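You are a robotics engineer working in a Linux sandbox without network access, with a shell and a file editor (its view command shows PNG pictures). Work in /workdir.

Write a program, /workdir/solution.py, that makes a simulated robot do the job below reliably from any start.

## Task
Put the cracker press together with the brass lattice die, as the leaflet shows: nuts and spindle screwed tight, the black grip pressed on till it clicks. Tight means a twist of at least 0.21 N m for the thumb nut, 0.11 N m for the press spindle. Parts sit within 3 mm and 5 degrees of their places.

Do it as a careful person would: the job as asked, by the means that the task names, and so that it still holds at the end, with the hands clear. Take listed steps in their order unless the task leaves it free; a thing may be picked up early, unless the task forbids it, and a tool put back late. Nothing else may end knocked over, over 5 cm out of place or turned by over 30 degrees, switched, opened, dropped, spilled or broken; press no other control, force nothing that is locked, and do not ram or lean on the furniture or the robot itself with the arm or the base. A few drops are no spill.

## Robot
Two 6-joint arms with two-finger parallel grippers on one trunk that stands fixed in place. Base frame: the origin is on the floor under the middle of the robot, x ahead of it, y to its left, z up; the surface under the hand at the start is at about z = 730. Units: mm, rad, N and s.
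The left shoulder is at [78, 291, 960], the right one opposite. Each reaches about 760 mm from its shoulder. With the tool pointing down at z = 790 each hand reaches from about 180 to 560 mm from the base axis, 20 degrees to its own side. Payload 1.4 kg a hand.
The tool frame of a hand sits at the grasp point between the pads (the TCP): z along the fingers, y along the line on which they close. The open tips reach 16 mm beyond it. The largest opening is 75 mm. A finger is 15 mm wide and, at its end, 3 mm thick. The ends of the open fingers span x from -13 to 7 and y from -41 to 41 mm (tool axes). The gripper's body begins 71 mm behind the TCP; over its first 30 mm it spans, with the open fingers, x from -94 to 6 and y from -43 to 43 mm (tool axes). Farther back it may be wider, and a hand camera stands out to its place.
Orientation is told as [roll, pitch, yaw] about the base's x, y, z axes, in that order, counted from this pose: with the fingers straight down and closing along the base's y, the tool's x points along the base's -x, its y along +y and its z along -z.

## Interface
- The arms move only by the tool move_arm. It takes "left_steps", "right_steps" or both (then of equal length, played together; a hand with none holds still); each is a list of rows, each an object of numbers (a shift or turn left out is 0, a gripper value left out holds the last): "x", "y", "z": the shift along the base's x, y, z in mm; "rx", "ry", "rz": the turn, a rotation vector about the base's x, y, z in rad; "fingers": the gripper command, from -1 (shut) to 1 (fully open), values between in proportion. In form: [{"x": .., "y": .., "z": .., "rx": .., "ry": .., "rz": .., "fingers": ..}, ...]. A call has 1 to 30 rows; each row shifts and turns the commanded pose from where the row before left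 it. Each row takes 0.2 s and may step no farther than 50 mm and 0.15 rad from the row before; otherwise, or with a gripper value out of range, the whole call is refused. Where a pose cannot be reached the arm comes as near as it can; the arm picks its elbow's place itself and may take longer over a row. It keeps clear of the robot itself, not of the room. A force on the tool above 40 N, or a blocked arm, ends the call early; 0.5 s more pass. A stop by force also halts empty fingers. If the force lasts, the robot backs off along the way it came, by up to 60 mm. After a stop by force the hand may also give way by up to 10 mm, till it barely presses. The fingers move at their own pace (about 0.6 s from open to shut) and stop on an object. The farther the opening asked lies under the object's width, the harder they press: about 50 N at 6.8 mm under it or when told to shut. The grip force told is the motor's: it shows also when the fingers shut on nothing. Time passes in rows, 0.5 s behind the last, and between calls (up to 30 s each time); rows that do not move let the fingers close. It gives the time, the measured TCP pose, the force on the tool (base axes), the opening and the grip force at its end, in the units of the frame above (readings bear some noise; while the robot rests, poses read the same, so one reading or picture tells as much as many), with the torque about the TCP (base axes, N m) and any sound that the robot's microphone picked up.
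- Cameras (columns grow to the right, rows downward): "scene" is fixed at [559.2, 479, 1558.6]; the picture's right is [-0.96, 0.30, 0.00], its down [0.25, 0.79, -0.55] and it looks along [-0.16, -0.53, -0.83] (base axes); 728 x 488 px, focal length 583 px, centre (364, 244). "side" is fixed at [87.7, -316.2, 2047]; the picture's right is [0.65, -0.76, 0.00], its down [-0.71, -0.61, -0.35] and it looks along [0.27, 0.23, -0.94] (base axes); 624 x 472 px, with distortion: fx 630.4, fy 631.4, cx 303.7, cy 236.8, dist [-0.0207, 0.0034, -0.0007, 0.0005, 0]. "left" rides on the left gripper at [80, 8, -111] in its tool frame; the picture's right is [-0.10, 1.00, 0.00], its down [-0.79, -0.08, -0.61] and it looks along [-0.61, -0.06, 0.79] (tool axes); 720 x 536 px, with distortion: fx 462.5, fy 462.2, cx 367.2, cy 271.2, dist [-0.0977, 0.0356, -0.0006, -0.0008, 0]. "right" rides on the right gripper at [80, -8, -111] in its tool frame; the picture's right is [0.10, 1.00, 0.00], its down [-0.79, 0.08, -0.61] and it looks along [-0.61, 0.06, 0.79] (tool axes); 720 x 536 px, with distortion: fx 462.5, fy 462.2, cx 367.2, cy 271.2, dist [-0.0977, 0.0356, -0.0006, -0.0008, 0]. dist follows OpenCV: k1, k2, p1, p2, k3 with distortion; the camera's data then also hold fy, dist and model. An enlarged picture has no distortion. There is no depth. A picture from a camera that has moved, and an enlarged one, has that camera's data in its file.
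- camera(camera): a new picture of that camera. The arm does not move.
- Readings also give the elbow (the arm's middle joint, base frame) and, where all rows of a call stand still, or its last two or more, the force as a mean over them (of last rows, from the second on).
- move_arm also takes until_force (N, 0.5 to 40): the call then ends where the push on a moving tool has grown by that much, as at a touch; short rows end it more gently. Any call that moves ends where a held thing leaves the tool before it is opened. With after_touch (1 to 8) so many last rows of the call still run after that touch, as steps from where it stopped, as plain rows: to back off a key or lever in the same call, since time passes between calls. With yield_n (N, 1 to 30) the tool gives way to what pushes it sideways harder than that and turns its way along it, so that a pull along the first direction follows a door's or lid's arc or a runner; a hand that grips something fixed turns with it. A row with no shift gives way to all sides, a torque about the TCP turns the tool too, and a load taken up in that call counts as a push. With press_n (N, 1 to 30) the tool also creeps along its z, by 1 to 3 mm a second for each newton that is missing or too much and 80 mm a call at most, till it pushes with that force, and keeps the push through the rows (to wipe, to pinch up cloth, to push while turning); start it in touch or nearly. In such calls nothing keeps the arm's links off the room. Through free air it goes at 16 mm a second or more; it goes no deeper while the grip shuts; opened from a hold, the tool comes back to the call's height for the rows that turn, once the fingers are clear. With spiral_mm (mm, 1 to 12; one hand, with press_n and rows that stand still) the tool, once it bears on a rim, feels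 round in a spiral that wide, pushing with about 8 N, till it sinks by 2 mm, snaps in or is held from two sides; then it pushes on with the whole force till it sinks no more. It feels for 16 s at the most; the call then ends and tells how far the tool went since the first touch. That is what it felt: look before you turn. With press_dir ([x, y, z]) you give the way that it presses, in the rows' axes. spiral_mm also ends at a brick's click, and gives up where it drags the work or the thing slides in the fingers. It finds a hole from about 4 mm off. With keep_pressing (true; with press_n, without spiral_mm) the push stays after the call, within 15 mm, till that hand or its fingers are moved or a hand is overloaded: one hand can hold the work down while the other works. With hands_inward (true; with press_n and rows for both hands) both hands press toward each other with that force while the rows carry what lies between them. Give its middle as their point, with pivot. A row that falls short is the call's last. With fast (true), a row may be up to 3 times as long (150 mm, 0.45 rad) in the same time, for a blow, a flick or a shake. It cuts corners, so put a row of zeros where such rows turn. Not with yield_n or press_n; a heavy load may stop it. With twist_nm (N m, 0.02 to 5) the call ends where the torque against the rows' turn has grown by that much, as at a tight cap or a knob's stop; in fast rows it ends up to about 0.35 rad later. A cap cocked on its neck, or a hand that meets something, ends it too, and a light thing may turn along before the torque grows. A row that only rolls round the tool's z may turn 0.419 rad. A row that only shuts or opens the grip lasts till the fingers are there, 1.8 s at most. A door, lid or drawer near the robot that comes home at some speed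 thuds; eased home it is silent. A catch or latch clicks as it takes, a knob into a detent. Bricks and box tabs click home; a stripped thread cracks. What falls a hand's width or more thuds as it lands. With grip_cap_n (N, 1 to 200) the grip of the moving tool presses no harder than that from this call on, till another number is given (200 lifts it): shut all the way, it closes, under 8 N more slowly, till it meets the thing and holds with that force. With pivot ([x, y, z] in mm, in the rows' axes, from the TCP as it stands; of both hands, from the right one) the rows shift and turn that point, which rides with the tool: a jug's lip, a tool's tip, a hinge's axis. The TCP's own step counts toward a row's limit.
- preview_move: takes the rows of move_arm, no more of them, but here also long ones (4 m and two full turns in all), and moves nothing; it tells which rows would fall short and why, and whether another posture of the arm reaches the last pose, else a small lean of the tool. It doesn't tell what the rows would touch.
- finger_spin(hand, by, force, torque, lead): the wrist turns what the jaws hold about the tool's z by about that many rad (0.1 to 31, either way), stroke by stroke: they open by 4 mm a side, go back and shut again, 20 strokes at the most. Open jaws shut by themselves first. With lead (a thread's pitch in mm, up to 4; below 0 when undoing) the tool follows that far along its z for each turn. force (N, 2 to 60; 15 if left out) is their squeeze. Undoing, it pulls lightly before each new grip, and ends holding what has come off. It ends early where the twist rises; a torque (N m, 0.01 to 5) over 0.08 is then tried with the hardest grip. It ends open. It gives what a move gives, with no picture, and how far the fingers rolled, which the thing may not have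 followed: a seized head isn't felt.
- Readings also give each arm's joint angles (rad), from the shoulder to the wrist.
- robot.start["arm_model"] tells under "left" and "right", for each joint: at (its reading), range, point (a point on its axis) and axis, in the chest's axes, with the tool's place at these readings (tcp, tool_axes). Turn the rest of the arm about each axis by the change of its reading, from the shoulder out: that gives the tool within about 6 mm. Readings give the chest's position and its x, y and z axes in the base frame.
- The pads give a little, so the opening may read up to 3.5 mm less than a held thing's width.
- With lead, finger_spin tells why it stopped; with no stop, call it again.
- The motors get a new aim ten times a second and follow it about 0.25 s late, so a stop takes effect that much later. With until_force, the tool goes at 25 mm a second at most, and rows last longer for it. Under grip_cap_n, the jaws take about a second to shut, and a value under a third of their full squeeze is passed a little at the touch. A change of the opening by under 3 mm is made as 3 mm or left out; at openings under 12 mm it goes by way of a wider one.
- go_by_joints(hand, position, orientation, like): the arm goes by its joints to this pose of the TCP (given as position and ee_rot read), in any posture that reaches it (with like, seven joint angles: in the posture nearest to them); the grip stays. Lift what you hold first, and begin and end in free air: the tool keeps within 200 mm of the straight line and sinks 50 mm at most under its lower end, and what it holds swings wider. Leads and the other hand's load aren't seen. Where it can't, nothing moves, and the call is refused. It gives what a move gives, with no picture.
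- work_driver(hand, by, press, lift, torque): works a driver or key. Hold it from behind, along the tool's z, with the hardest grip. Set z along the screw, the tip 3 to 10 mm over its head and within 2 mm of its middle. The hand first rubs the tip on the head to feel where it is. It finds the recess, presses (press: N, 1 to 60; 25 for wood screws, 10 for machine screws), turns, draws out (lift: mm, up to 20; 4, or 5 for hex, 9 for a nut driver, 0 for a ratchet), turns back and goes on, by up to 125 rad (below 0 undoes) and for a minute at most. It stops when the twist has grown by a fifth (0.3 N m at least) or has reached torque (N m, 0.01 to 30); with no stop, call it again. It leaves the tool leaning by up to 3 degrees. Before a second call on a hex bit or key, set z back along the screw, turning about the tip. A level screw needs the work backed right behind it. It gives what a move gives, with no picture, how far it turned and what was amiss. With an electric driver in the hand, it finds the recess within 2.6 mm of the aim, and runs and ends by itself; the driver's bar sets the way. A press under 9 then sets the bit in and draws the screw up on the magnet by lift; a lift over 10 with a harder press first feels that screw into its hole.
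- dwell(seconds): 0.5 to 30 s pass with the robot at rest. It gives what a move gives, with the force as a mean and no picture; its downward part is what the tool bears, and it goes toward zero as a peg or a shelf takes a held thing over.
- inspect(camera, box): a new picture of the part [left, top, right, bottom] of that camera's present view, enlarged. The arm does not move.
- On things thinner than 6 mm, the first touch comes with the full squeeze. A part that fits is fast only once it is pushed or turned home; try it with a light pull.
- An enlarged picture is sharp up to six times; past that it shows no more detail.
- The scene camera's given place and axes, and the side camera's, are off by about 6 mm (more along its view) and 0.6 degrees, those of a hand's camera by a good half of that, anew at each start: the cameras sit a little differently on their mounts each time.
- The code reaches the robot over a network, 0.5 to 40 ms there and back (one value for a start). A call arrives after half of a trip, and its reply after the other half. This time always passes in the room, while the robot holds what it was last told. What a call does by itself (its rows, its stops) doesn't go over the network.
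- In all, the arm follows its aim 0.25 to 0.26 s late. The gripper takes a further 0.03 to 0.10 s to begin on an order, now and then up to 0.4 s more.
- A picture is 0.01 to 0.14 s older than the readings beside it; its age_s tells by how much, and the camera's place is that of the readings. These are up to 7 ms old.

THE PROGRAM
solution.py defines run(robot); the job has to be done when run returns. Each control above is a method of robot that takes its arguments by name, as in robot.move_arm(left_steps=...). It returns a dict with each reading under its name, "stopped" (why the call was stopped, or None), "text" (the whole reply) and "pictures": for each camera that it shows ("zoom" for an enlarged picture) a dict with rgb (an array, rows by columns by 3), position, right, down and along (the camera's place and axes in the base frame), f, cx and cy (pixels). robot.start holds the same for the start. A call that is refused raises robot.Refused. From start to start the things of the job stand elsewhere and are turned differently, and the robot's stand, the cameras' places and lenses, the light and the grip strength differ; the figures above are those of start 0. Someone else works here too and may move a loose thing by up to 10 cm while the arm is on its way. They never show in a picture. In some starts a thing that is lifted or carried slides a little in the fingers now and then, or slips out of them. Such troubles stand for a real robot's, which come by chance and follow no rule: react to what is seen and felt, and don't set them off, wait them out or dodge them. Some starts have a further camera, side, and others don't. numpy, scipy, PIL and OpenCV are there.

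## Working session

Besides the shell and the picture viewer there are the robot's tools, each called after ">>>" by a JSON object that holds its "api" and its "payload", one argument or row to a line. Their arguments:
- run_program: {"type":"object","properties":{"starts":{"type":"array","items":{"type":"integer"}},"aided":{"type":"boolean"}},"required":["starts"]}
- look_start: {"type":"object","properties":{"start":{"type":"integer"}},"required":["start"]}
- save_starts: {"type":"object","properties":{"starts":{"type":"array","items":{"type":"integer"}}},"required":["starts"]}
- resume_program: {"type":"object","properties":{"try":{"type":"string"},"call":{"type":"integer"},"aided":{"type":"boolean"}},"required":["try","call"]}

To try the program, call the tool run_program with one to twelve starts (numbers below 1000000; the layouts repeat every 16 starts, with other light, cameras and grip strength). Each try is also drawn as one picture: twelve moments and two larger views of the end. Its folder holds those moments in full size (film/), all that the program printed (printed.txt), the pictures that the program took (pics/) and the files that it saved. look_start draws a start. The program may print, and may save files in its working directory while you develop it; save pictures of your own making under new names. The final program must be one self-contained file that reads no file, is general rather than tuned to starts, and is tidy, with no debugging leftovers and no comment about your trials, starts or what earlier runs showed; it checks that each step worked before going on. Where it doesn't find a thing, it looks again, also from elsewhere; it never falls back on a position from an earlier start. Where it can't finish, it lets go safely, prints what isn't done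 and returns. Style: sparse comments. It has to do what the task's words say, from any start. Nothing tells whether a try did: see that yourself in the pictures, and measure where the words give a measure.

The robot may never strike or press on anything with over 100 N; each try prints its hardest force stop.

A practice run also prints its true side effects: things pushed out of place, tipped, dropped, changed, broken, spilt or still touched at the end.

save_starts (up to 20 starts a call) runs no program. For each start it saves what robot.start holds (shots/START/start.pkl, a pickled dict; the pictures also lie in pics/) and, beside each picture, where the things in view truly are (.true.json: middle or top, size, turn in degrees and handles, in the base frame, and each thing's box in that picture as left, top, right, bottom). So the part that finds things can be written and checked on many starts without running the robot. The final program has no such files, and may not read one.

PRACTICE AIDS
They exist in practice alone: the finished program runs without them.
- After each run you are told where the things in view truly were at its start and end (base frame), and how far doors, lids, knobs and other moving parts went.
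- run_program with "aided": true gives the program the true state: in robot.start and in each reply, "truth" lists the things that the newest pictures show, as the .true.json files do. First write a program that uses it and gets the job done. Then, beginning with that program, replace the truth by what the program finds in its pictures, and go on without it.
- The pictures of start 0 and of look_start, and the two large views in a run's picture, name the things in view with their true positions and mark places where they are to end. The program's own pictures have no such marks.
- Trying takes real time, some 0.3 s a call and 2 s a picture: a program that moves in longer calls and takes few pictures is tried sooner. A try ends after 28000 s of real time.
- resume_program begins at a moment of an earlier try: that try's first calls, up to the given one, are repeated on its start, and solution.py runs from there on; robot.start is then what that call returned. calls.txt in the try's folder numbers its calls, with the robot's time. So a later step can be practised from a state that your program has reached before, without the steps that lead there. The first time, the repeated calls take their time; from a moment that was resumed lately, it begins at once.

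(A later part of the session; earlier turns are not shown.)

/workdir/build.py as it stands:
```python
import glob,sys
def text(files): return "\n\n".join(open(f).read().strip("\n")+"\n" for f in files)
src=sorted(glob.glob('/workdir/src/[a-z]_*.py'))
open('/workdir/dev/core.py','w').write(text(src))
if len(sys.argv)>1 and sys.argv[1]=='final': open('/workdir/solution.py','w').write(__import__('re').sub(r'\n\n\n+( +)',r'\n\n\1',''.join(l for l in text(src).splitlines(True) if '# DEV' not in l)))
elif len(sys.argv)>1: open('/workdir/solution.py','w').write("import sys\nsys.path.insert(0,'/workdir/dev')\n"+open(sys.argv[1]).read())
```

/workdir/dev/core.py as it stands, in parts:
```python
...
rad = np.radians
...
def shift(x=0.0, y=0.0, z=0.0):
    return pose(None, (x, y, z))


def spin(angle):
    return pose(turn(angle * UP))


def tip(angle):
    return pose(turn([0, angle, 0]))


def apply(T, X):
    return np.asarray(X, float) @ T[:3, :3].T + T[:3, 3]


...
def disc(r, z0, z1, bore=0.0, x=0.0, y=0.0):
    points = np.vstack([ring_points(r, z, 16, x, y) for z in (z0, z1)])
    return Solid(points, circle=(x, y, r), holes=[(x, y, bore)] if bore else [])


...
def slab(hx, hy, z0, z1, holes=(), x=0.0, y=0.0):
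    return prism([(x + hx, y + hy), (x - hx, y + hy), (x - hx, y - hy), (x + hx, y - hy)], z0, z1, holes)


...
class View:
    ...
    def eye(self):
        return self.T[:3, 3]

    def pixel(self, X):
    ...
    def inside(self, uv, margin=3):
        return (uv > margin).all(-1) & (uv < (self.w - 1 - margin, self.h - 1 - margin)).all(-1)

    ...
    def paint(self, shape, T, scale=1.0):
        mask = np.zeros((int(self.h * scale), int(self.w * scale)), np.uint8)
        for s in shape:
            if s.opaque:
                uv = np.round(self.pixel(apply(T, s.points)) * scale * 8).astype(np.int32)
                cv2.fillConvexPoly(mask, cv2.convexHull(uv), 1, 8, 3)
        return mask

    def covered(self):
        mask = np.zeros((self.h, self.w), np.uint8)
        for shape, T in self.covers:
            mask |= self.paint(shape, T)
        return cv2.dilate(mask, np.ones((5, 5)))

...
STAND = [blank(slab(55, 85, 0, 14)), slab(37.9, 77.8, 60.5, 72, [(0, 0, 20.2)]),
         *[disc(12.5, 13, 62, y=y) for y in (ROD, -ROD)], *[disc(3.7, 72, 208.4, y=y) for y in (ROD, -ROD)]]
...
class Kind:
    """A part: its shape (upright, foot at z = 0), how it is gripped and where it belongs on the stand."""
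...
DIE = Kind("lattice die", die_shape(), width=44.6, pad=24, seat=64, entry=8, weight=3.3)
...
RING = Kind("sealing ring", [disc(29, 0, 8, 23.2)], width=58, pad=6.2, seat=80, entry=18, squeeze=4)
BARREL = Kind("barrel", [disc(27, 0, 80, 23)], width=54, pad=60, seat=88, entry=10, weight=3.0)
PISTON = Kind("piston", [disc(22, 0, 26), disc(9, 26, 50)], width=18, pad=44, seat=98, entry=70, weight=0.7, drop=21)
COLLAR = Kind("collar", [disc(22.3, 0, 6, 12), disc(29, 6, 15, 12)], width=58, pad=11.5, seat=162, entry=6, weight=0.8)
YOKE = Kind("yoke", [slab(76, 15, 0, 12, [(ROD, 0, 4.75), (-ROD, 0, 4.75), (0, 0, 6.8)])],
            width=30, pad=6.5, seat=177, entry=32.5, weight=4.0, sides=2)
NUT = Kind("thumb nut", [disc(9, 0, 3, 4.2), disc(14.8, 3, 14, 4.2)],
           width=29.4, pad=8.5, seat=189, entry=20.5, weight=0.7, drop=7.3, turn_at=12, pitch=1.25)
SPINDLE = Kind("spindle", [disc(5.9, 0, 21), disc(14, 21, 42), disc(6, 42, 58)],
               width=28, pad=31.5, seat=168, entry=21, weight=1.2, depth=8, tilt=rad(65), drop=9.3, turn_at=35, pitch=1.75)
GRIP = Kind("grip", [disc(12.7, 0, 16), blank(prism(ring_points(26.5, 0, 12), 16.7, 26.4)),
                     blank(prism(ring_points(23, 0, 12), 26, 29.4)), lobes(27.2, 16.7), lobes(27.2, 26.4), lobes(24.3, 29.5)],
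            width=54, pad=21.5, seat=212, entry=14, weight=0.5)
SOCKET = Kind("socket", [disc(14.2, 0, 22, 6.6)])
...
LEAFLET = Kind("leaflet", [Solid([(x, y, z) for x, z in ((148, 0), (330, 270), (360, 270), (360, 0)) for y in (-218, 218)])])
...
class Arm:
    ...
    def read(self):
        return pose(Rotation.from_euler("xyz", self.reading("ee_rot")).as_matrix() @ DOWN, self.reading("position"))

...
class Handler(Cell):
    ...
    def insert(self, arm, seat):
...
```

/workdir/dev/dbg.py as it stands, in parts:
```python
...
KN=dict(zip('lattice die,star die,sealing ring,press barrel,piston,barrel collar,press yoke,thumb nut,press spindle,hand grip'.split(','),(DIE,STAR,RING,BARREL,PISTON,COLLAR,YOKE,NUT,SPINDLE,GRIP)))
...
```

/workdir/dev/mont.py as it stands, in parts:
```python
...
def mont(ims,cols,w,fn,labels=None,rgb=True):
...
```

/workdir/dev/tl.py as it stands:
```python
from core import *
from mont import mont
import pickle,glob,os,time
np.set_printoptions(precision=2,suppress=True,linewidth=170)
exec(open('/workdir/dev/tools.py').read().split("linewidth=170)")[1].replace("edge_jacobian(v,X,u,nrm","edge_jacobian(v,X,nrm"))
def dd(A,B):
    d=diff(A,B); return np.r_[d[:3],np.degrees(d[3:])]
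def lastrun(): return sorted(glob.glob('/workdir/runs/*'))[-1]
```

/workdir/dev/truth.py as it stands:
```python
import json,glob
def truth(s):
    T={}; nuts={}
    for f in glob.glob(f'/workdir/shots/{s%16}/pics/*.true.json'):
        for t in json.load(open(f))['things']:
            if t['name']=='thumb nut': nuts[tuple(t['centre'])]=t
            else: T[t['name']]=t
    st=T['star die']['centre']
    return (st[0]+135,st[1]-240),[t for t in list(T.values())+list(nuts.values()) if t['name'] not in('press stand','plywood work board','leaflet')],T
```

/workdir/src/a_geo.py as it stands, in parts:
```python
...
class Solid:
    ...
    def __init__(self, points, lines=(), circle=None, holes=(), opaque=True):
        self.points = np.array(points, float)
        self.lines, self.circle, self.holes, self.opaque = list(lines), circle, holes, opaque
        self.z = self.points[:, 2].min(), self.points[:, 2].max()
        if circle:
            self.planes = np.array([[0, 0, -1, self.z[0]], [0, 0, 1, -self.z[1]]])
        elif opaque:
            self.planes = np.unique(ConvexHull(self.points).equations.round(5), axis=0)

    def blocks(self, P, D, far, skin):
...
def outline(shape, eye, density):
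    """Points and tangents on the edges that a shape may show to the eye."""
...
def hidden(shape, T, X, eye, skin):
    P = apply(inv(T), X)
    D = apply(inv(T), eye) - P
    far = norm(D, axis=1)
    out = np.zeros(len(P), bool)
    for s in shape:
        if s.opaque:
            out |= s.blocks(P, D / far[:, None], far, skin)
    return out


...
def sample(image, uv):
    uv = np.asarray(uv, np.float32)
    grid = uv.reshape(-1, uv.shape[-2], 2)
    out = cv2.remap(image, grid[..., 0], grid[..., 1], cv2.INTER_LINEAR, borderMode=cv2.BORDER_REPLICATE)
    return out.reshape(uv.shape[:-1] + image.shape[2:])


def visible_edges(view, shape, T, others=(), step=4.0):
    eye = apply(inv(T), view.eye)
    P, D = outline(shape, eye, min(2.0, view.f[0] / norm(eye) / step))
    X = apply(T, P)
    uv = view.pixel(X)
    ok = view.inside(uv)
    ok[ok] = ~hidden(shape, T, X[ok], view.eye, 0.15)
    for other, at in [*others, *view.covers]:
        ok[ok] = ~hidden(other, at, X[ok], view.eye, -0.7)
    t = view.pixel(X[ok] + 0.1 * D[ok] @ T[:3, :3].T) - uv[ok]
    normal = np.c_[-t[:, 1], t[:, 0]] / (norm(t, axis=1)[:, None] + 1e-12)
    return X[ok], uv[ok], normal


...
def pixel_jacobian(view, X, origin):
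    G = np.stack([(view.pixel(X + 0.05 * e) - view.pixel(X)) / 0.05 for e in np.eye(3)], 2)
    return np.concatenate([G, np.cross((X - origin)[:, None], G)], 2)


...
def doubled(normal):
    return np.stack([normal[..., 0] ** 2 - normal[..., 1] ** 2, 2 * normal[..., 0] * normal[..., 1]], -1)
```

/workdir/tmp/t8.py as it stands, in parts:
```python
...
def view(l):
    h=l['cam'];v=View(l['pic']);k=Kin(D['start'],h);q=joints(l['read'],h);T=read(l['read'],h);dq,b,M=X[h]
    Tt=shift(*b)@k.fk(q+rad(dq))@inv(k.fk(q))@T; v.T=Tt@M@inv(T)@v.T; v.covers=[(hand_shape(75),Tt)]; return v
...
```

>>> {"api": "run_program", "payload": {
  "starts": [16,17,20,23,28,30]
}}

```text
start 16: the program ran to its end; ended at 57 s after 46 calls; force stops 0; side effects: none; picture: runs/027_start16/film.png
truly, at the start (base frame, mm): lattice die middle [470.0, 151.0, 759.0], turned -80.0 degrees; sealing ring middle [377.0, 47.0, 746.0], turned -108.0 degrees; press barrel middle [562.0, 120.0, 782.0], turned 165.0 degrees; piston middle [482.0, 56.0, 767.0], turned -55.0 degrees; barrel collar middle [560.0, 209.0, 749.0], turned 80.0 degrees; press yoke middle [355.0, -85.0, 748.0], turned -90.0 degrees; thumb nut middle [582.0, -108.0, 749.0], turned 52.0 degrees; thumb nut middle [326.0, -324.0, 749.0], turned 76.0 degrees; press spindle middle [598.0, -206.0, 756.0], turned -47.0 degrees; hand grip middle [404.0, -342.0, 757.0], turned -16.0 degrees; press stand middle [485.0, -75.0, 847.0], turned -90.0 degrees; plywood work board middle [570.0, -75.0, 747.0], turned -90.0 degrees; star die middle [350.0, 165.0, 759.0], turned -90.0 degrees; leaflet middle [734.0, -75.0, 875.0], turned -90.0 degrees
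truly, at the end (base frame, mm): lattice die middle [470.0, 151.0, 759.0], turned -80.0 degrees; sealing ring middle [377.0, 47.0, 746.0], turned -108.0 degrees; press barrel middle [562.0, 120.0, 782.0], turned 165.0 degrees; piston middle [482.0, 56.0, 767.0], turned -55.0 degrees; barrel collar middle [560.0, 209.0, 749.0], turned 80.0 degrees; press yoke middle [355.0, -85.0, 748.0], turned -90.0 degrees; thumb nut middle [582.0, -108.0, 749.0], turned 52.0 degrees; thumb nut middle [326.0, -324.0, 749.0], turned 76.0 degrees; press spindle middle [598.0, -206.0, 756.0], turned -47.0 degrees; hand grip middle [404.0, -342.0, 757.0], turned -16.0 degrees; star die middle [350.0, 165.0, 759.0], turned -90.0 degrees; orange t-shirt middle [560.0, -528.0, 752.0], its own corners (two of the hem, then the upper outer ends) [[583.0, -579.0, 733.0], [554.0, -524.0, 732.0], [622.0, -496.0, 731.0], [445.0, -572.0, 731.0]], the middle of its top edge [525.0, -483.0, 732.0], 22% lying open

start 17: the program ran to its end; ended at 58 s after 46 calls; force stops 0; side effects: none; picture: runs/027_start17/film.png
truly, at the start (base frame, mm): lattice die middle [441.0, 287.0, 759.0], turned -16.0 degrees; sealing ring middle [312.0, 172.0, 746.0], turned -26.0 degrees; press barrel middle [565.0, 175.0, 782.0], turned -90.0 degrees; piston middle [465.0, 175.0, 767.0], turned -90.0 degrees; barrel collar middle [585.0, 260.0, 749.0], turned -157.0 degrees; press yoke middle [368.0, 43.0, 748.0], turned 82.0 degrees; thumb nut middle [336.0, -88.0, 749.0], turned -148.0 degrees; thumb nut middle [325.0, -292.0, 740.0], turned 25.0 degrees; press spindle middle [404.0, -225.0, 756.0], turned 158.0 degrees; hand grip middle [523.0, -277.0, 757.0], turned 40.0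 degrees; star die middle [350.0, 265.0, 759.0], turned -90.0 degrees; press stand middle [485.0, 25.0, 847.0], turned -90.0 degrees; plywood work board middle [570.0, 25.0, 747.0], turned -90.0 degrees
truly, at the end (base frame, mm): lattice die middle [441.0, 287.0, 759.0], turned -16.0 degrees; sealing ring middle [312.0, 172.0, 746.0], turned -26.0 degrees; press barrel middle [565.0, 175.0, 782.0], turned -90.0 degrees; piston middle [465.0, 175.0, 767.0], turned -90.0 degrees; barrel collar middle [585.0, 260.0, 749.0], turned -157.0 degrees; press yoke middle [368.0, 43.0, 748.0], turned 82.0 degrees; thumb nut middle [336.0, -88.0, 749.0], turned -148.0 degrees; thumb nut middle [325.0, -292.0, 740.0], turned 25.0 degrees; press spindle middle [404.0, -225.0, 756.0], turned 158.0 degrees; hand grip middle [523.0, -277.0, 757.0], turned 40.0 degrees; star die middle [350.0, 265.0, 759.0], turned -90.0 degrees; orange t-shirt middle [560.0, -428.0, 752.0], its own corners (two of the hem, then the upper outer ends) [[583.0, -479.0, 733.0], [554.0, -424.0, 732.0], [622.0, -396.0, 731.0], [445.0, -472.0, 731.0]], the middle of its top edge [525.0, -383.0, 732.0], 22% lying open; folded teal t-shirt middle [443.0, -727.0, 761.0], turned -89.0 degrees; folded teal t-shirt middle [454.0, -734.0, 740.0], turned -91.0 degrees

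start 20: the program ran to its end; ended at 60 s after 46 calls; force stops 0; side effects: none; picture: runs/027_start20/film.png
truly, at the start (base frame, mm): lattice die middle [593.0, -35.0, 759.0], turned -179.0 degrees; sealing ring middle [343.0, 81.0, 746.0], turned -170.0 degrees; press barrel middle [546.0, 54.0, 782.0], turned 1.0 degrees; piston middle [458.0, 210.0, 767.0], turned 120.0 degrees; barrel collar middle [552.0, 215.0, 749.0], turned 25.0 degrees; press yoke middle [339.0, -38.0, 748.0], turned 55.0 degrees; thumb nut middle [411.0, -264.0, 749.0], turned -77.0 degrees; thumb nut middle [422.0, -212.0, 749.0], turned -90.0 degrees; press spindle middle [571.0, -148.0, 756.0], turned -118.0 degrees; hand grip middle [541.0, -340.0, 757.0], turned 97.0 degrees; star die middle [350.0, 165.0, 759.0], turned -90.0 degrees; press stand middle [485.0, -75.0, 847.0], turned -90.0 degrees; plywood work board middle [570.0, -75.0, 747.0], turned -90.0 degrees
truly, at the end (base frame, mm): lattice die middle [593.0, -35.0, 759.0], turned -179.0 degrees; sealing ring middle [343.0, 81.0, 746.0], turned -170.0 degrees; press barrel middle [546.0, 54.0, 782.0], turned 1.0 degrees; piston middle [458.0, 210.0, 767.0], turned 120.0 degrees; barrel collar middle [552.0, 215.0, 749.0], turned 25.0 degrees; press yoke middle [339.0, -38.0, 748.0], turned 55.0 degrees; thumb nut middle [411.0, -264.0, 749.0], turned -77.0 degrees; thumb nut middle [422.0, -212.0, 749.0], turned -90.0 degrees; press spindle middle [571.0, -148.0, 756.0], turned -118.0 degrees; hand grip middle [541.0, -340.0, 757.0], turned 97.0 degrees; star die middle [350.0, 165.0, 759.0], turned -90.0 degrees; orange t-shirt middle [560.0, -528.0, 752.0], its own corners (two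 of the hem, then the upper outer ends) [[583.0, -579.0, 733.0], [554.0, -524.0, 732.0], [622.0, -496.0, 731.0], [445.0, -572.0, 731.0]], the middle of its top edge [525.0, -483.0, 732.0], 22% lying open

start 23: the program ran to its end; ended at 56 s after 46 calls; force stops 0; side effects: none; picture: runs/027_start23/film.png
truly, at the start (base frame, mm): lattice die middle [495.0, 165.0, 759.0], turned -90.0 degrees; sealing ring middle [366.0, -212.0, 746.0], turned -155.0 degrees; press barrel middle [615.0, 75.0, 782.0], turned -90.0 degrees; piston middle [515.0, 75.0, 767.0], turned -90.0 degrees; barrel collar middle [601.0, 200.0, 749.0], turned 28.0 degrees; press yoke middle [362.0, -68.0, 748.0], turned 79.0 degrees; thumb nut middle [451.0, -342.0, 749.0], turned -108.0 degrees; thumb nut middle [383.0, -390.0, 743.0], turned -172.0 degrees; press spindle middle [523.0, -264.0, 756.0], turned -131.0 degrees; hand grip middle [519.0, -342.0, 757.0], turned -63.0 degrees; press stand middle [535.0, -75.0, 847.0], turned -90.0 degrees; star die middle [400.0, 165.0, 759.0], turned -90.0 degrees; plywood work board middle [620.0, -75.0, 747.0], turned -90.0 degrees
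truly, at the end (base frame, mm): lattice die middle [495.0, 165.0, 759.0], turned -90.0 degrees; sealing ring middle [366.0, -212.0, 746.0], turned -155.0 degrees; press barrel middle [615.0, 75.0, 782.0], turned -90.0 degrees; piston middle [515.0, 75.0, 767.0], turned -90.0 degrees; barrel collar middle [601.0, 200.0, 749.0], turned 28.0 degrees; press yoke middle [362.0, -68.0, 748.0], turned 79.0 degrees; thumb nut middle [451.0, -342.0, 749.0], turned -108.0 degrees; thumb nut middle [383.0, -390.0, 743.0], turned -172.0 degrees; press spindle middle [523.0, -264.0, 756.0], turned -131.0 degrees; hand grip middle [519.0, -342.0, 757.0], turned -63.0 degrees; star die middle [400.0, 165.0, 759.0], turned -90.0 degrees; orange t-shirt middle [610.0, -528.0, 752.0], its own corners (two of the hem, then the upper outer ends) [[633.0, -579.0, 733.0], [604.0, -524.0, 732.0], [672.0, -496.0, 731.0], [495.0, -572.0, 731.0]], the middle of its top edge [575.0, -483.0, 732.0], 22% lying open

start 28: the program ran to its end; ended at 58 s after 46 calls; force stops 0; side effects: none; picture: runs/027_start28/film.png
truly, at the start (base frame, mm): lattice die middle [522.0, 152.0, 759.0], turned 136.0 degrees; sealing ring middle [382.0, 36.0, 746.0], turned 99.0 degrees; press barrel middle [501.0, 45.0, 782.0], turned 106.0 degrees; piston middle [641.0, -156.0, 767.0], turned 103.0 degrees; barrel collar middle [659.0, 163.0, 749.0], turned -146.0 degrees; press yoke middle [405.0, -135.0, 748.0], turned -90.0 degrees; thumb nut middle [367.0, -403.0, 749.0], turned 101.0 degrees; thumb nut middle [525.0, -446.0, 737.0], turned -176.0 degrees; press spindle middle [385.0, -258.0, 756.0], turned 82.0 degrees; hand grip middle [524.0, -264.0, 757.0], turned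 119.0 degrees; star die middle [400.0, 115.0, 759.0], turned -90.0 degrees; press stand middle [535.0, -125.0, 847.0], turned -90.0 degrees; plywood work board middle [620.0, -125.0, 747.0], turned -90.0 degrees
truly, at the end (base frame, mm): lattice die middle [522.0, 152.0, 759.0], turned 136.0 degrees; sealing ring middle [382.0, 36.0, 746.0], turned 99.0 degrees; press barrel middle [501.0, 45.0, 782.0], turned 106.0 degrees; piston middle [641.0, -156.0, 767.0], turned 103.0 degrees; barrel collar middle [659.0, 163.0, 749.0], turned -146.0 degrees; press yoke middle [405.0, -135.0, 748.0], turned -90.0 degrees; thumb nut middle [367.0, -403.0, 749.0], turned 101.0 degrees; thumb nut middle [525.0, -446.0, 737.0], turned -176.0 degrees; press spindle middle [385.0, -258.0, 756.0], turned 82.0 degrees; hand grip middle [524.0, -264.0, 757.0], turned 119.0 degrees; star die middle [400.0, 115.0, 759.0], turned -90.0 degrees; orange t-shirt middle [610.0, -578.0, 752.0], its own corners (two of the hem, then the upper outer ends) [[633.0, -629.0, 733.0], [604.0, -574.0, 732.0], [672.0, -546.0, 731.0], [495.0, -622.0, 731.0]], the middle of its top edge [575.0, -533.0, 732.0], 22% lying open; press stand middle [535.0, -125.0, 847.0], turned -90.0 degrees

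start 30: the program ran to its end; ended at 58 s after 46 calls; force stops 0; side effects: none; picture: runs/027_start30/film.png
truly, at the start (base frame, mm): lattice die middle [439.0, 222.0, 759.0], turned -124.0 degrees; sealing ring middle [359.0, 57.0, 746.0], turned -16.0 degrees; press barrel middle [539.0, 142.0, 782.0], turned 180.0 degrees; piston middle [465.0, 125.0, 767.0], turned -90.0 degrees; barrel collar middle [549.0, 258.0, 749.0], turned 175.0 degrees; press yoke middle [314.0, -73.0, 748.0], turned -77.0 degrees; thumb nut middle [392.0, -346.0, 744.0], turned 173.0 degrees; thumb nut middle [385.0, -112.0, 749.0], turned -17.0 degrees; press spindle middle [552.0, -323.0, 756.0], turned -51.0 degrees; hand grip middle [503.0, -243.0, 757.0], turned 3.0 degrees; press stand middle [485.0, -25.0, 847.0], turned -90.0 degrees; star die middle [350.0, 215.0, 759.0], turned -90.0 degrees; plywood work board middle [570.0, -25.0, 747.0], turned -90.0 degrees; leaflet middle [734.0, -25.0, 875.0], turned -90.0 degrees
truly, at the end (base frame, mm): lattice die middle [439.0, 222.0, 759.0], turned -124.0 degrees; sealing ring middle [359.0, 57.0, 746.0], turned -16.0 degrees; press barrel middle [539.0, 142.0, 782.0], turned 180.0 degrees; piston middle [465.0, 125.0, 767.0], turned -90.0 degrees; barrel collar middle [549.0, 258.0, 749.0], turned 175.0 degrees; press yoke middle [314.0, -73.0, 748.0], turned -77.0 degrees; thumb nut middle [392.0, -346.0, 744.0], turned 173.0 degrees; thumb nut middle [385.0, -112.0, 749.0], turned -17.0 degrees; press spindle middle [552.0, -323.0, 756.0], turned -51.0 degrees; hand grip middle [503.0, -243.0, 757.0], turned 3.0 degrees; star die middle [350.0, 215.0, 759.0], turned -90.0 degrees; orange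 t-shirt middle [560.0, -478.0, 752.0], its own corners (two of the hem, then the upper outer ends) [[583.0, -529.0, 733.0], [554.0, -474.0, 732.0], [622.0, -446.0, 731.0], [445.0, -522.0, 731.0]], the middle of its top edge [525.0, -433.0, 732.0], 22% lying open
```

```bash
cd /workdir; for d in $(ls -d runs/* | tail -6); do echo $d; tail -1 $d/log.txt; done; cat $(ls -d runs/* | tail -1)/log.txt
```

```text
runs/027_start16
done 56.9 54.19769763946533 17502.446169614792 4272 2
runs/027_start17
done 57.5 52.45853662490845 17515.70954155922 4287 2
runs/027_start20
done 59.6 52.887152910232544 17516.671635389328 4296 2
runs/027_start23
done 55.8 52.474440813064575 17502.098368406296 4262 2
runs/027_start28
done 57.6 52.617743730545044 17502.630032539368 4276 2
runs/027_start30
done 58.4 53.92414975166321 17500.898907661438 4251 2
stand 0.8447222709655762 [477.33 -16.38 742.  ]
fingers 0.5324865579605103
fingers 0.7142239212989807
left 0.86 [ 8.9  -3.94 -5.56 -2.28  2.26  0.58] [ 385.45   53.03 1008.37]
left 0.87 [-1.06 -0.18  0.48 -0.33 -0.47  0.03] [354.21 -12.27 949.87]
left 0.8 [ 1.32  0.09 -0.2   0.01  0.52  0.2 ] [438.77 100.05 953.4 ]
left 0.88 [-0.28 -0.72 -1.51  0.12  0.14 -0.03] [388.61  51.72 904.27]
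left 0.87 [ 0.28  0.01  0.38 -0.09 -0.03 -0.04] [411.31  32.31 971.25]
left survey 0.82 [-0.32 -0.43  0.12 -0.17  0.11 -0.17] [308.26 103.52 924.41] 4.9385445378959885
left survey 0.89 [-0.79  0.   -0.4   0.19  0.24 -0.11] [317.13 242.98 928.55] 5.457990134063249
left survey 0.78 [-0.03  0.91 -0.49  0.05  0.    0.09] [481.65 240.33 926.14] 5.083579238696421
left survey 0.77 [-0.09 -0.85  1.26 -0.03 -0.01 -0.12] [514.66 126.2  913.26] 15.302333929156164
[-0.33 -0.68  0.05 -0.2   2.09 -1.74] [-12.33  -1.44   1.49]
right 0.8 [ 2.73 -4.77 -3.74  2.14 -0.98  0.72] [ 384.94  -75.82 1001.32]
right 0.8 [-1.13 -3.94 -0.17 -0.33 -0.83 -0.23] [ 434.34 -127.75  952.31]
right 0.9 [-0.93  0.82  0.36  0.61 -0.03  0.07] [356.69 -16.9  951.85]
right 0.87 [-0.74 -0.49 -0.66 -0.07  0.16 -0.23] [385.34 -78.66 905.1 ]
right 0.79 [ 0.42  1.26  0.56  0.18 -0.13  0.3 ] [432.31 -53.47 984.43]
right survey 0.87 [-0.28  0.01  0.1   0.04  0.05 -0.01] [ 306.69 -135.48  927.27] 5.214826874036049
right survey 0.81 [-0.79 -0.57 -0.4  -0.24  0.32 -0.05] [ 321.31 -272.36  927.36] 5.207420693846824
right survey 0.7 [-0.6  -1.21 -0.74 -0.13  0.16 -0.02] [ 488.95 -269.12  926.94] 5.200691615444088
right survey 0.72 [-0.16  0.95  0.21  0.08 -0.01  0.21] [ 512.37 -152.57  913.96] 14.563705135777944
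[ 0.66 -0.43 -0.07  3.1   1.3   0.79] [ 8.62  7.87 -0.44]
done 58.4 53.92414975166321 17500.898907661438 4251 2
```

```bash
cd /workdir; cat >> dev/dbg.py <<'E'
def retone(v):
    v.tone=cv2.GaussianBlur(16*np.sqrt(v.rgb.astype(np.float32)+8),(0,0),.7); return v
E
cat > tmp/t22.py <<'E'
import sys; sys.path.insert(0,'/workdir/dev')
from dbg import *
st,out=pickle.load(open('runs/027_start30/views.pkl','rb'))
sel=[o for o in out if 'cal' not in o[0]]
mont([o[1].rgb for o in sel],4,480,'tmp/a.png',[o[0] for o in sel])
E
python3 tmp/t22.py
```

```text
(no output)
```

View /workdir/tmp/a.png

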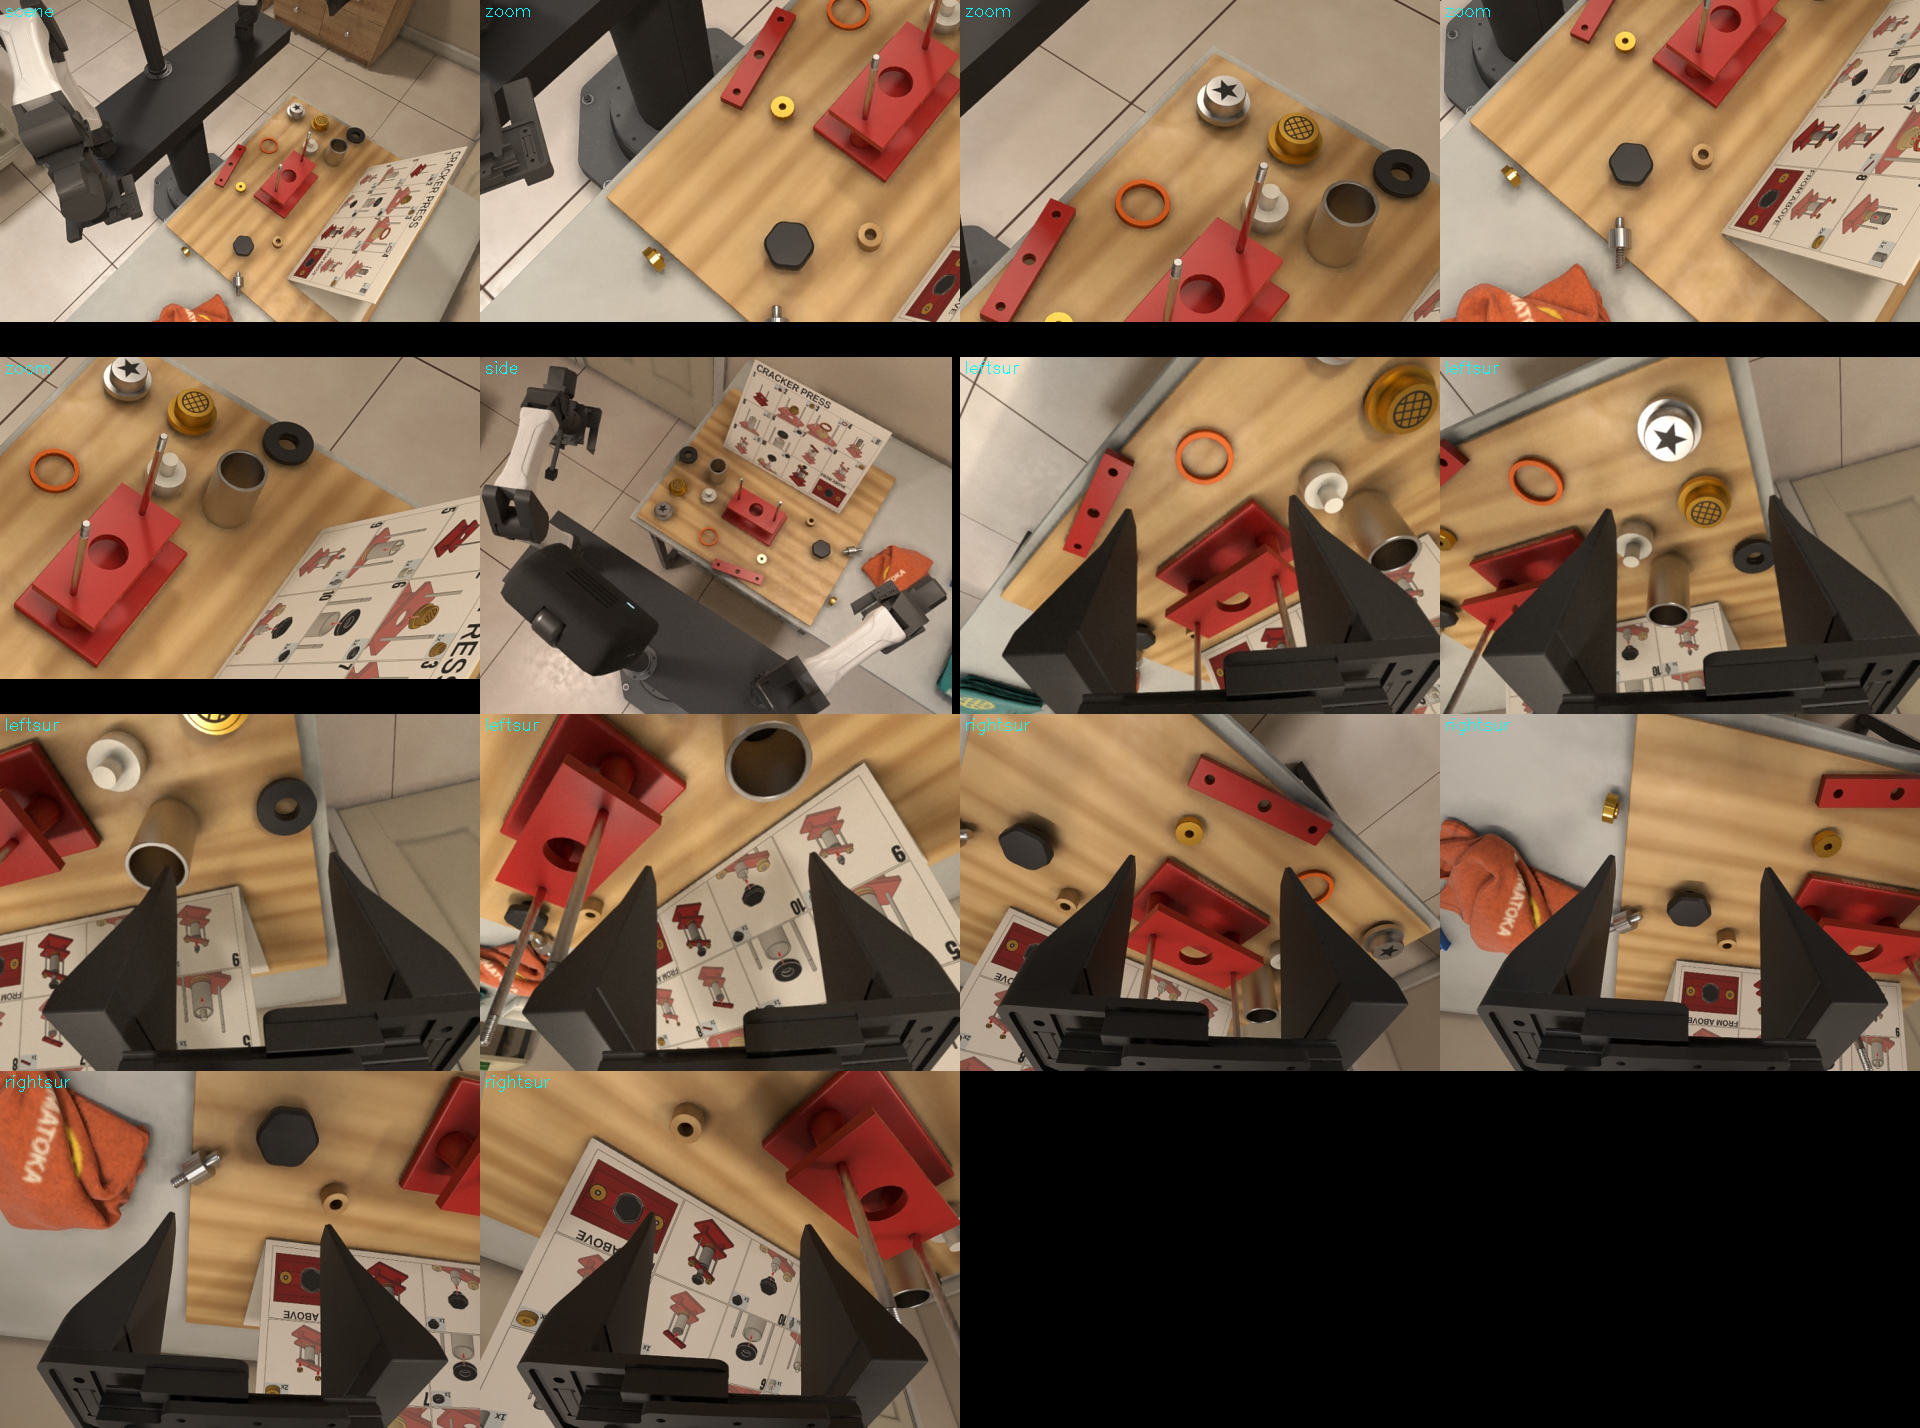

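```bash
cd /workdir; cat > tmp/t23.py <<'E'
import sys; sys.path.insert(0,'/workdir/dev')
from dbg import *
from truth import truth
def load(s,run='027'):
    st,out=pickle.load(open(f'/workdir/runs/{run}_start{s}/views.pkl','rb'))
    views=[retone(o[1]) for o in out if o[0][-3:] in('cal','sur')]
    (x0,y0),L,_=truth(s); C=st@inv(shift(x0,y0,742))
    tr=[(KN[t['name']],apply(C,t['centre']),t) for t in L if t['name'] in KN]+[(SOCKET,apply(st,(82,-151,11)),{'tilt':0,'yaw':0})]
    return st,views,tr
def tint(v,st,kind,T,tr):
    free=1-v.covered()
    for sh in (STAND,LEAFLET.shape): free&=1-v.paint(sh,st)
    board=v.paint([slab(160,290,-1,0,x=-20)],st)&free
    m=cv2.erode(v.paint(kind.shape,T),np.ones((5,5))); n=m.sum(); m&=free
    if m.sum()<.8*n or n<200 or board.sum()<3000 or not v.inside(v.pixel(T[:3,3]),30): return None
    im=np.log(cv2.GaussianBlur(v.rgb,(0,0),1).astype(np.float32)+6)
    f=np.dstack([im[...,1],im[...,0]-im[...,1],im[...,1]-im[...,2]])
    w=np.median(f[board>0],0); return w,np.percentile(f[m>0]-w,[25,50,75],axis=0)
if __name__=='__main__':
  R={}
  for s in (16,17,20,23,28,30):
    st,views,tr=load(s); W=[]
    for k,p,t in tr:
        T=shift(*p)@spin(rad(t['yaw']))@(tip(pi/2) if t['tilt']>45 else np.eye(4))@shift(*-k.middle)
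        if k in(SPINDLE,): T=shift(*p)@shift(z=-29); k2=Kind('x',[disc(10,20,38)])
        r=[x for x in(tint(v,st,k2 if k is SPINDLE else k,T,tr) for v in views) if x]
        R.setdefault(k.name,[]).extend(x[1][1] for x in r); W+=[x[0] for x in r]
    print(s,np.median(W,0),np.std(W,0))
  for k,r in R.items(): print(k.ljust(14),len(r),*np.percentile(r,[2,15,50,85,98],axis=0).T)
E
python3 tmp/t23.py
```

```text
16 [4.96 0.23 0.38] [0.11 0.02 0.02]
17 [5.15 0.28 0.42] [0.06 0.02 0.02]
20 [5.05 0.27 0.43] [0.13 0.01 0.02]
23 [4.96 0.2  0.38] [0.1  0.02 0.03]
28 [5.09 0.22 0.36] [0.12 0.01 0.02]
30 [4.93 0.25 0.42] [0.09 0.01 0.01]
lattice die    34 [-0.71 -0.65 -0.57 -0.47 -0.19] [0.   0.1  0.16 0.2  0.22] [0.15 0.6  0.71 0.86 0.9 ]
sealing ring   28 [-0.55 -0.44 -0.31 -0.21 -0.14] [0.01 0.02 0.14 0.4  0.44] [-0.05 -0.04  0.05  0.31  0.37]
barrel         20 [-0.56 -0.52 -0.4  -0.34 -0.19] [-0.02  0.01  0.03  0.04  0.05] [-0.15 -0.06  0.01  0.06  0.08]
piston         36 [-0.28 -0.21  0.04  0.15  0.36] [-0.19 -0.16 -0.14 -0.08 -0.06] [-0.28 -0.26 -0.25 -0.2  -0.17]
collar         21 [-1.17 -1.14 -0.95 -0.85 -0.71] [-0.17 -0.16 -0.15 -0.14 -0.03] [-0.31 -0.3  -0.29 -0.26 -0.15]
yoke           22 [-1.19 -1.13 -0.96 -0.57 -0.39] [0.36 0.48 0.85 0.99 1.05] [-0.3  -0.28 -0.24 -0.21 -0.2 ]
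spindle        41 [-0.62 -0.42 -0.28 -0.05  0.14] [-0.17 -0.16 -0.11 -0.07 -0.02] [-0.34 -0.3  -0.26 -0.22 -0.2 ]
grip           38 [-1.12 -1.   -0.88 -0.76 -0.66] [-0.18 -0.17 -0.16 -0.14 -0.1 ] [-0.34 -0.33 -0.32 -0.3  -0.28]
star die       20 [-0.62 -0.52 -0.37  0.43  0.52] [-0.23 -0.2  -0.11 -0.1  -0.07] [-0.37 -0.33 -0.25 -0.21 -0.2 ]
thumb nut      56 [-0.65 -0.5  -0.37 -0.07  0.22] [-0.04  0.05  0.09  0.12  0.17] [0.15 0.46 0.6  0.65 0.76]
socket         43 [-0.7  -0.64 -0.45 -0.08  0.1 ] [0.   0.02 0.08 0.12 0.13] [0.01 0.03 0.11 0.18 0.18]
```

```bash
cd /workdir; python3 - <<'E'
p='src/a_geo.py'; s=open(p).read()
s=s.replace('''def visible_edges(view, shape, T, others=(), step=4.0):
    eye = apply(inv(T), view.eye)
    P, D = outline(shape, eye, min(2.0, view.f[0] / norm(eye) / step))
    X = apply(T, P)
    uv = view.pixel(X)
    ok = view.inside(uv)
    ok[ok] = ~hidden(shape, T, X[ok], view.eye, 0.15)
    for other, at in [*others, *view.covers]:
        ok[ok] = ~hidden(other, at, X[ok], view.eye, -0.7)
    t = view.pixel(X[ok] + 0.1 * D[ok] @ T[:3, :3].T) - uv[ok]
    normal = np.c_[-t[:, 1], t[:, 0]] / (norm(t, axis=1)[:, None] + 1e-12)
    return X[ok], uv[ok], normal
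''','''def bare_edges(view, shape, T, step):
    """Edge points that the shape itself does not hide: in space, in the picture, and their normals there."""
    eye = apply(inv(T), view.eye)
    P, D = outline(shape, eye, min(2.0, view.f[0] / norm(eye) / step))
    X = apply(T, P)
    ok = ~hidden(shape, T, X, view.eye, 0.15)
    uv = view.pixel(X[ok])
    t = view.pixel(X[ok] + 0.1 * D[ok] @ T[:3, :3].T) - uv
    return X[ok], uv, t[:, ::-1] * (-1, 1) / (norm(t, axis=1)[:, None] + 1e-12)


def visible_edges(view, shape, T, others=(), step=4.0):
    X, uv, normal = bare_edges(view, shape, T, step)
    ok = view.inside(uv)
    for other, at in [*others, *view.covers]:
        ok[ok] = ~hidden(other, at, X[ok], view.eye, -0.7)
    return X[ok], uv[ok], normal[ok]
''')
s=s.replace('''    P = apply(inv(T), X)
    D = apply(inv(T), eye) - P
    far = norm(D, axis=1)
    out = np.zeros(len(P), bool)
    for s in shape:
        if s.opaque:
            out |= s.blocks(P, D / far[:, None], far, skin)
    return out
''','''    P = (X - T[:3, 3]) @ T[:3, :3]
    D = (eye - X) @ T[:3, :3]
    far = norm(D, axis=1)
    D /= far[:, None]
    out = np.zeros(len(P), bool)
    for s in shape:
        if s.opaque and (((s.centre - P) ** 2).sum(1) - np.einsum("ij,ij->i", s.centre - P, D) ** 2 < s.radius ** 2).any():
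            out |= s.blocks(P, D, far, skin)
    return out
''')
s=s.replace('''        if circle:
            self.planes = np.array''','''        self.centre = self.points.mean(0)
        self.radius = norm(self.points - self.centre, axis=1).max() + 2
        if circle:
            self.planes = np.array''')
open(p,'w').write(s)
E
python3 build.py
cat > tmp/t24.py <<'E'
import sys; sys.path[:0]=['/workdir/dev','/workdir/tmp']
from t23 import *
from scipy.ndimage import maximum_filter
def prepare(v,items):
    free=1-v.covered()
    for sh,T in items: free&=1-cv2.dilate(v.paint(sh,T),np.ones((7,7)))
    free[[0,-1]]=0; free[:,[0,-1]]=0
    g=cv2.GaussianBlur(v.grain,(0,0),2)
    v.field=(np.dstack([g*2,np.ones(free.shape)])*free[...,None]).astype(np.float32); v.free=free
def rest(kind,tilt,yaw):
    T=spin(yaw)@tip(tilt)@shift(*-kind.middle); return shift(z=-apply(T,kind.cloud)[:,2].min())@T
def votes(views,kind,T,offsets):
    total=np.zeros((len(offsets),2)); mid=apply(T,kind.middle)
    for v in views:
        if norm(mid-v.eye)>540: continue
        centres=v.pixel(mid+offsets)
        if sample(v.field,centres[None,::37])[0,:,2].mean()<.08: continue
        X,uv,n=bare_edges(v,kind.shape,T,9)
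        J=pixel_jacobian(v,np.vstack([X,mid]),mid)[:,:,:3]
        U=(offsets@(J[:-1]-J[-1]).reshape(-1,3).T).astype(np.float32).reshape(len(offsets),-1,2)+(uv-v.pixel(mid)).astype(np.float32)+centres[:,None].astype(np.float32)
        F=cv2.remap(v.field,U,None,cv2.INTER_NEAREST)
        W=np.zeros((len(X),3,2),np.float32); W[:,:2,0]=doubled(n); W[:,2,1]=1
        total+=F.reshape(len(offsets),-1)@W.reshape(-1,2)/len(X)
    return total[:,0]/(total[:,1]+.7)
g=np.arange(-60,60,2.5); OFF=np.stack(np.meshgrid(g,g,[0],indexing='ij'),-1).reshape(-1,3)
def dense(views,st,kind,rs):
    xs=(-150,-30,90); ys=np.arange(-300,301,120)
    M=np.array([np.block([[votes(views,kind,shift(*st[:3,3]+(x,y,0))@R,OFF).reshape(48,48) for y in ys] for x in xs]) for R in rs])
    m=M.max(0); pk=np.argwhere((m==maximum_filter(m,13))&(m>0)); pk=sorted(pk,key=lambda p:-m[tuple(p)])
    return [(m[i,j],shift(*st[:3,3]+(-210+2.5*i,-360+2.5*j,0))@rs[M[:,i,j].argmax()]) for i,j in pk[:8]]
if __name__=='__main__':
  for s in map(int,sys.argv[1:]):
    st,views,tr=load(s); t0=time.time()
    for v in views: prepare(v,[(STAND,st),(LEAFLET.shape,st)])
    print(s,round(time.time()-t0,1))
    for k in (DIE,RING,BARREL,PISTON,COLLAR,YOKE,NUT,SPINDLE,GRIP,SOCKET):
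        t0=time.time()
        rs=[rest(k,pi/2,a) for a in np.arange(8)*pi/8] if k is SPINDLE else [rest(k,0,a) for a in np.arange(18)*pi/18] if k is YOKE else [rest(k,0,0)]
        o=[]
        for m,T in dense(views,st,k,rs)[:5]:
            mid=apply(T,k.middle); kk,p,t=min(tr,key=lambda t:norm(t[1][:2]-mid[:2])); d=norm(p[:2]-mid[:2])
            o.append(f"{m:.2f}:{kk.name.split()[0 if 'die' in kk.name else -1][:4] if d<40 else '-'}{d:.0f}".ljust(12))
        print('  ',k.name.ljust(13),*o,round(time.time()-t0,1))
E
python3 tmp/t24.py 17 23 30
```

```text
17 0.4
   lattice die   0.87:latt1   0.72:star4   0.59:pist6   0.51:grip6   0.44:ring5   0.5
   sealing ring  1.27:ring1   0.63:latt1   0.60:coll6   0.51:star5   0.45:grip4   0.4
   barrel        0.91:barr1   0.40:-93     0.36:latt3   0.34:ring1   0.33:star4   0.4
   piston        0.93:pist1   0.43:-80     0.43:grip5   0.43:-84     0.39:latt3   0.4
   collar        0.75:ring6   0.75:coll1   0.63:latt1   0.58:star2   0.44:pist1   0.4
   yoke          0.91:yoke1   0.67:-77     0.53:-59     0.41:-66     0.40:nut30   10.7
   thumb nut     0.91:nut1    0.46:-60     0.44:-59     0.44:sock6   0.43:ring13  0.3
   spindle       0.67:-89     0.43:-100    0.34:-111    0.28:-69     0.28:-64     3.2
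   grip          0.75:grip0   0.58:latt3   0.54:ring24  0.53:star2   0.46:coll18  0.5
   socket        0.84:sock4   0.52:-74     0.47:nut4    0.42:grip13  0.41:nut5    0.3
23 0.3
   lattice die   0.80:latt1   0.79:star2   0.53:pist6   0.52:grip6   0.51:ring3   0.6
   sealing ring  1.30:ring1   0.63:coll2   0.59:latt3   0.58:star3   0.45:grip6   0.4
   barrel        0.81:barr1   0.35:grip3   0.35:star6   0.31:-141    0.30:-74     0.5
   piston        0.87:pist1   0.48:-136    0.41:grip6   0.39:ring8   0.39:star3   0.4
   collar        0.91:coll1   0.71:ring6   0.59:latt3   0.52:star4   0.40:grip6   0.5
   yoke          0.86:yoke2   0.69:-129    0.45:-60     0.43:-60     0.37:-95     11.0
   thumb nut     0.88:nut2    0.46:sock6   0.45:-60     0.44:-60     0.43:ring7   0.3
   spindle       0.53:-143    0.39:-126    0.37:spin2   0.35:-66     0.31:-65     3.0
   grip          0.69:grip1   0.64:star4   0.61:latt3   0.53:coll18  0.43:pist5   0.5
   socket        0.84:sock4   0.62:nut4    0.48:-138    0.48:-130    0.45:spin4   0.3
30 0.3
   lattice die   0.83:star1   0.81:latt1   0.57:grip8   0.53:pist6   0.47:coll6   0.5
   sealing ring  1.35:ring1   0.63:latt2   0.61:coll2   0.55:star3   0.53:grip4   0.4
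   barrel        1.00:barr1   0.33:coll1   0.32:grip1   0.31:ring1   0.30:star5   0.4
   piston        0.96:pist1   0.43:grip5   0.42:-96     0.40:latt5   0.37:star12  0.4
   collar        0.93:coll1   0.69:ring4   0.59:latt2   0.55:star1   0.42:grip3   0.4
   yoke          0.70:yoke0   0.70:-96     0.46:-59     0.45:-62     0.43:-59     10.3
   thumb nut     0.81:nut1    0.55:-59     0.46:-62     0.44:sock7   0.39:latt17  0.3
   spindle       0.44:-101    0.43:-95     0.40:spin1   0.33:nut6    0.30:-67     3.1
   grip          0.73:grip1   0.63:star3   0.61:latt1   0.55:coll13  0.41:pist6   0.5
   socket        0.83:sock1   0.51:nut3    0.46:-97     0.39:-86     0.38:ring9   0.3
```

```bash
cd /workdir; cat > tmp/t25.py <<'E'
import sys; sys.path[:0]=['/workdir/dev','/workdir/tmp']
from t24 import *
ims=[]
for s in (16,17,20,23,28,30):
    st,views,tr=load(s); p=[t[1] for t in tr if t[0] is SPINDLE][0]
    for v in views: prepare(v,[(STAND,st),(LEAFLET.shape,st)])
    vs=[v for v in views if v.inside(v.pixel(p),40) and sample(v.field,v.pixel(p)[None])[0,2]>.5]; vs.sort(key=lambda v:norm(v.eye-p))
    for v in (vs+[None]*5)[:5]:
        if v is None: ims.append(np.zeros((10,10,3),np.uint8)); continue
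        r=42*v.f[0]/norm(v.eye-p); ims.append(cv2.getRectSubPix(v.rgb,(int(2.68*r),int(2*r)),tuple(v.pixel(p))))
mont(ims,5,260,'tmp/a.png')
E
python3 tmp/t25.py
```

```text
(no output)
```

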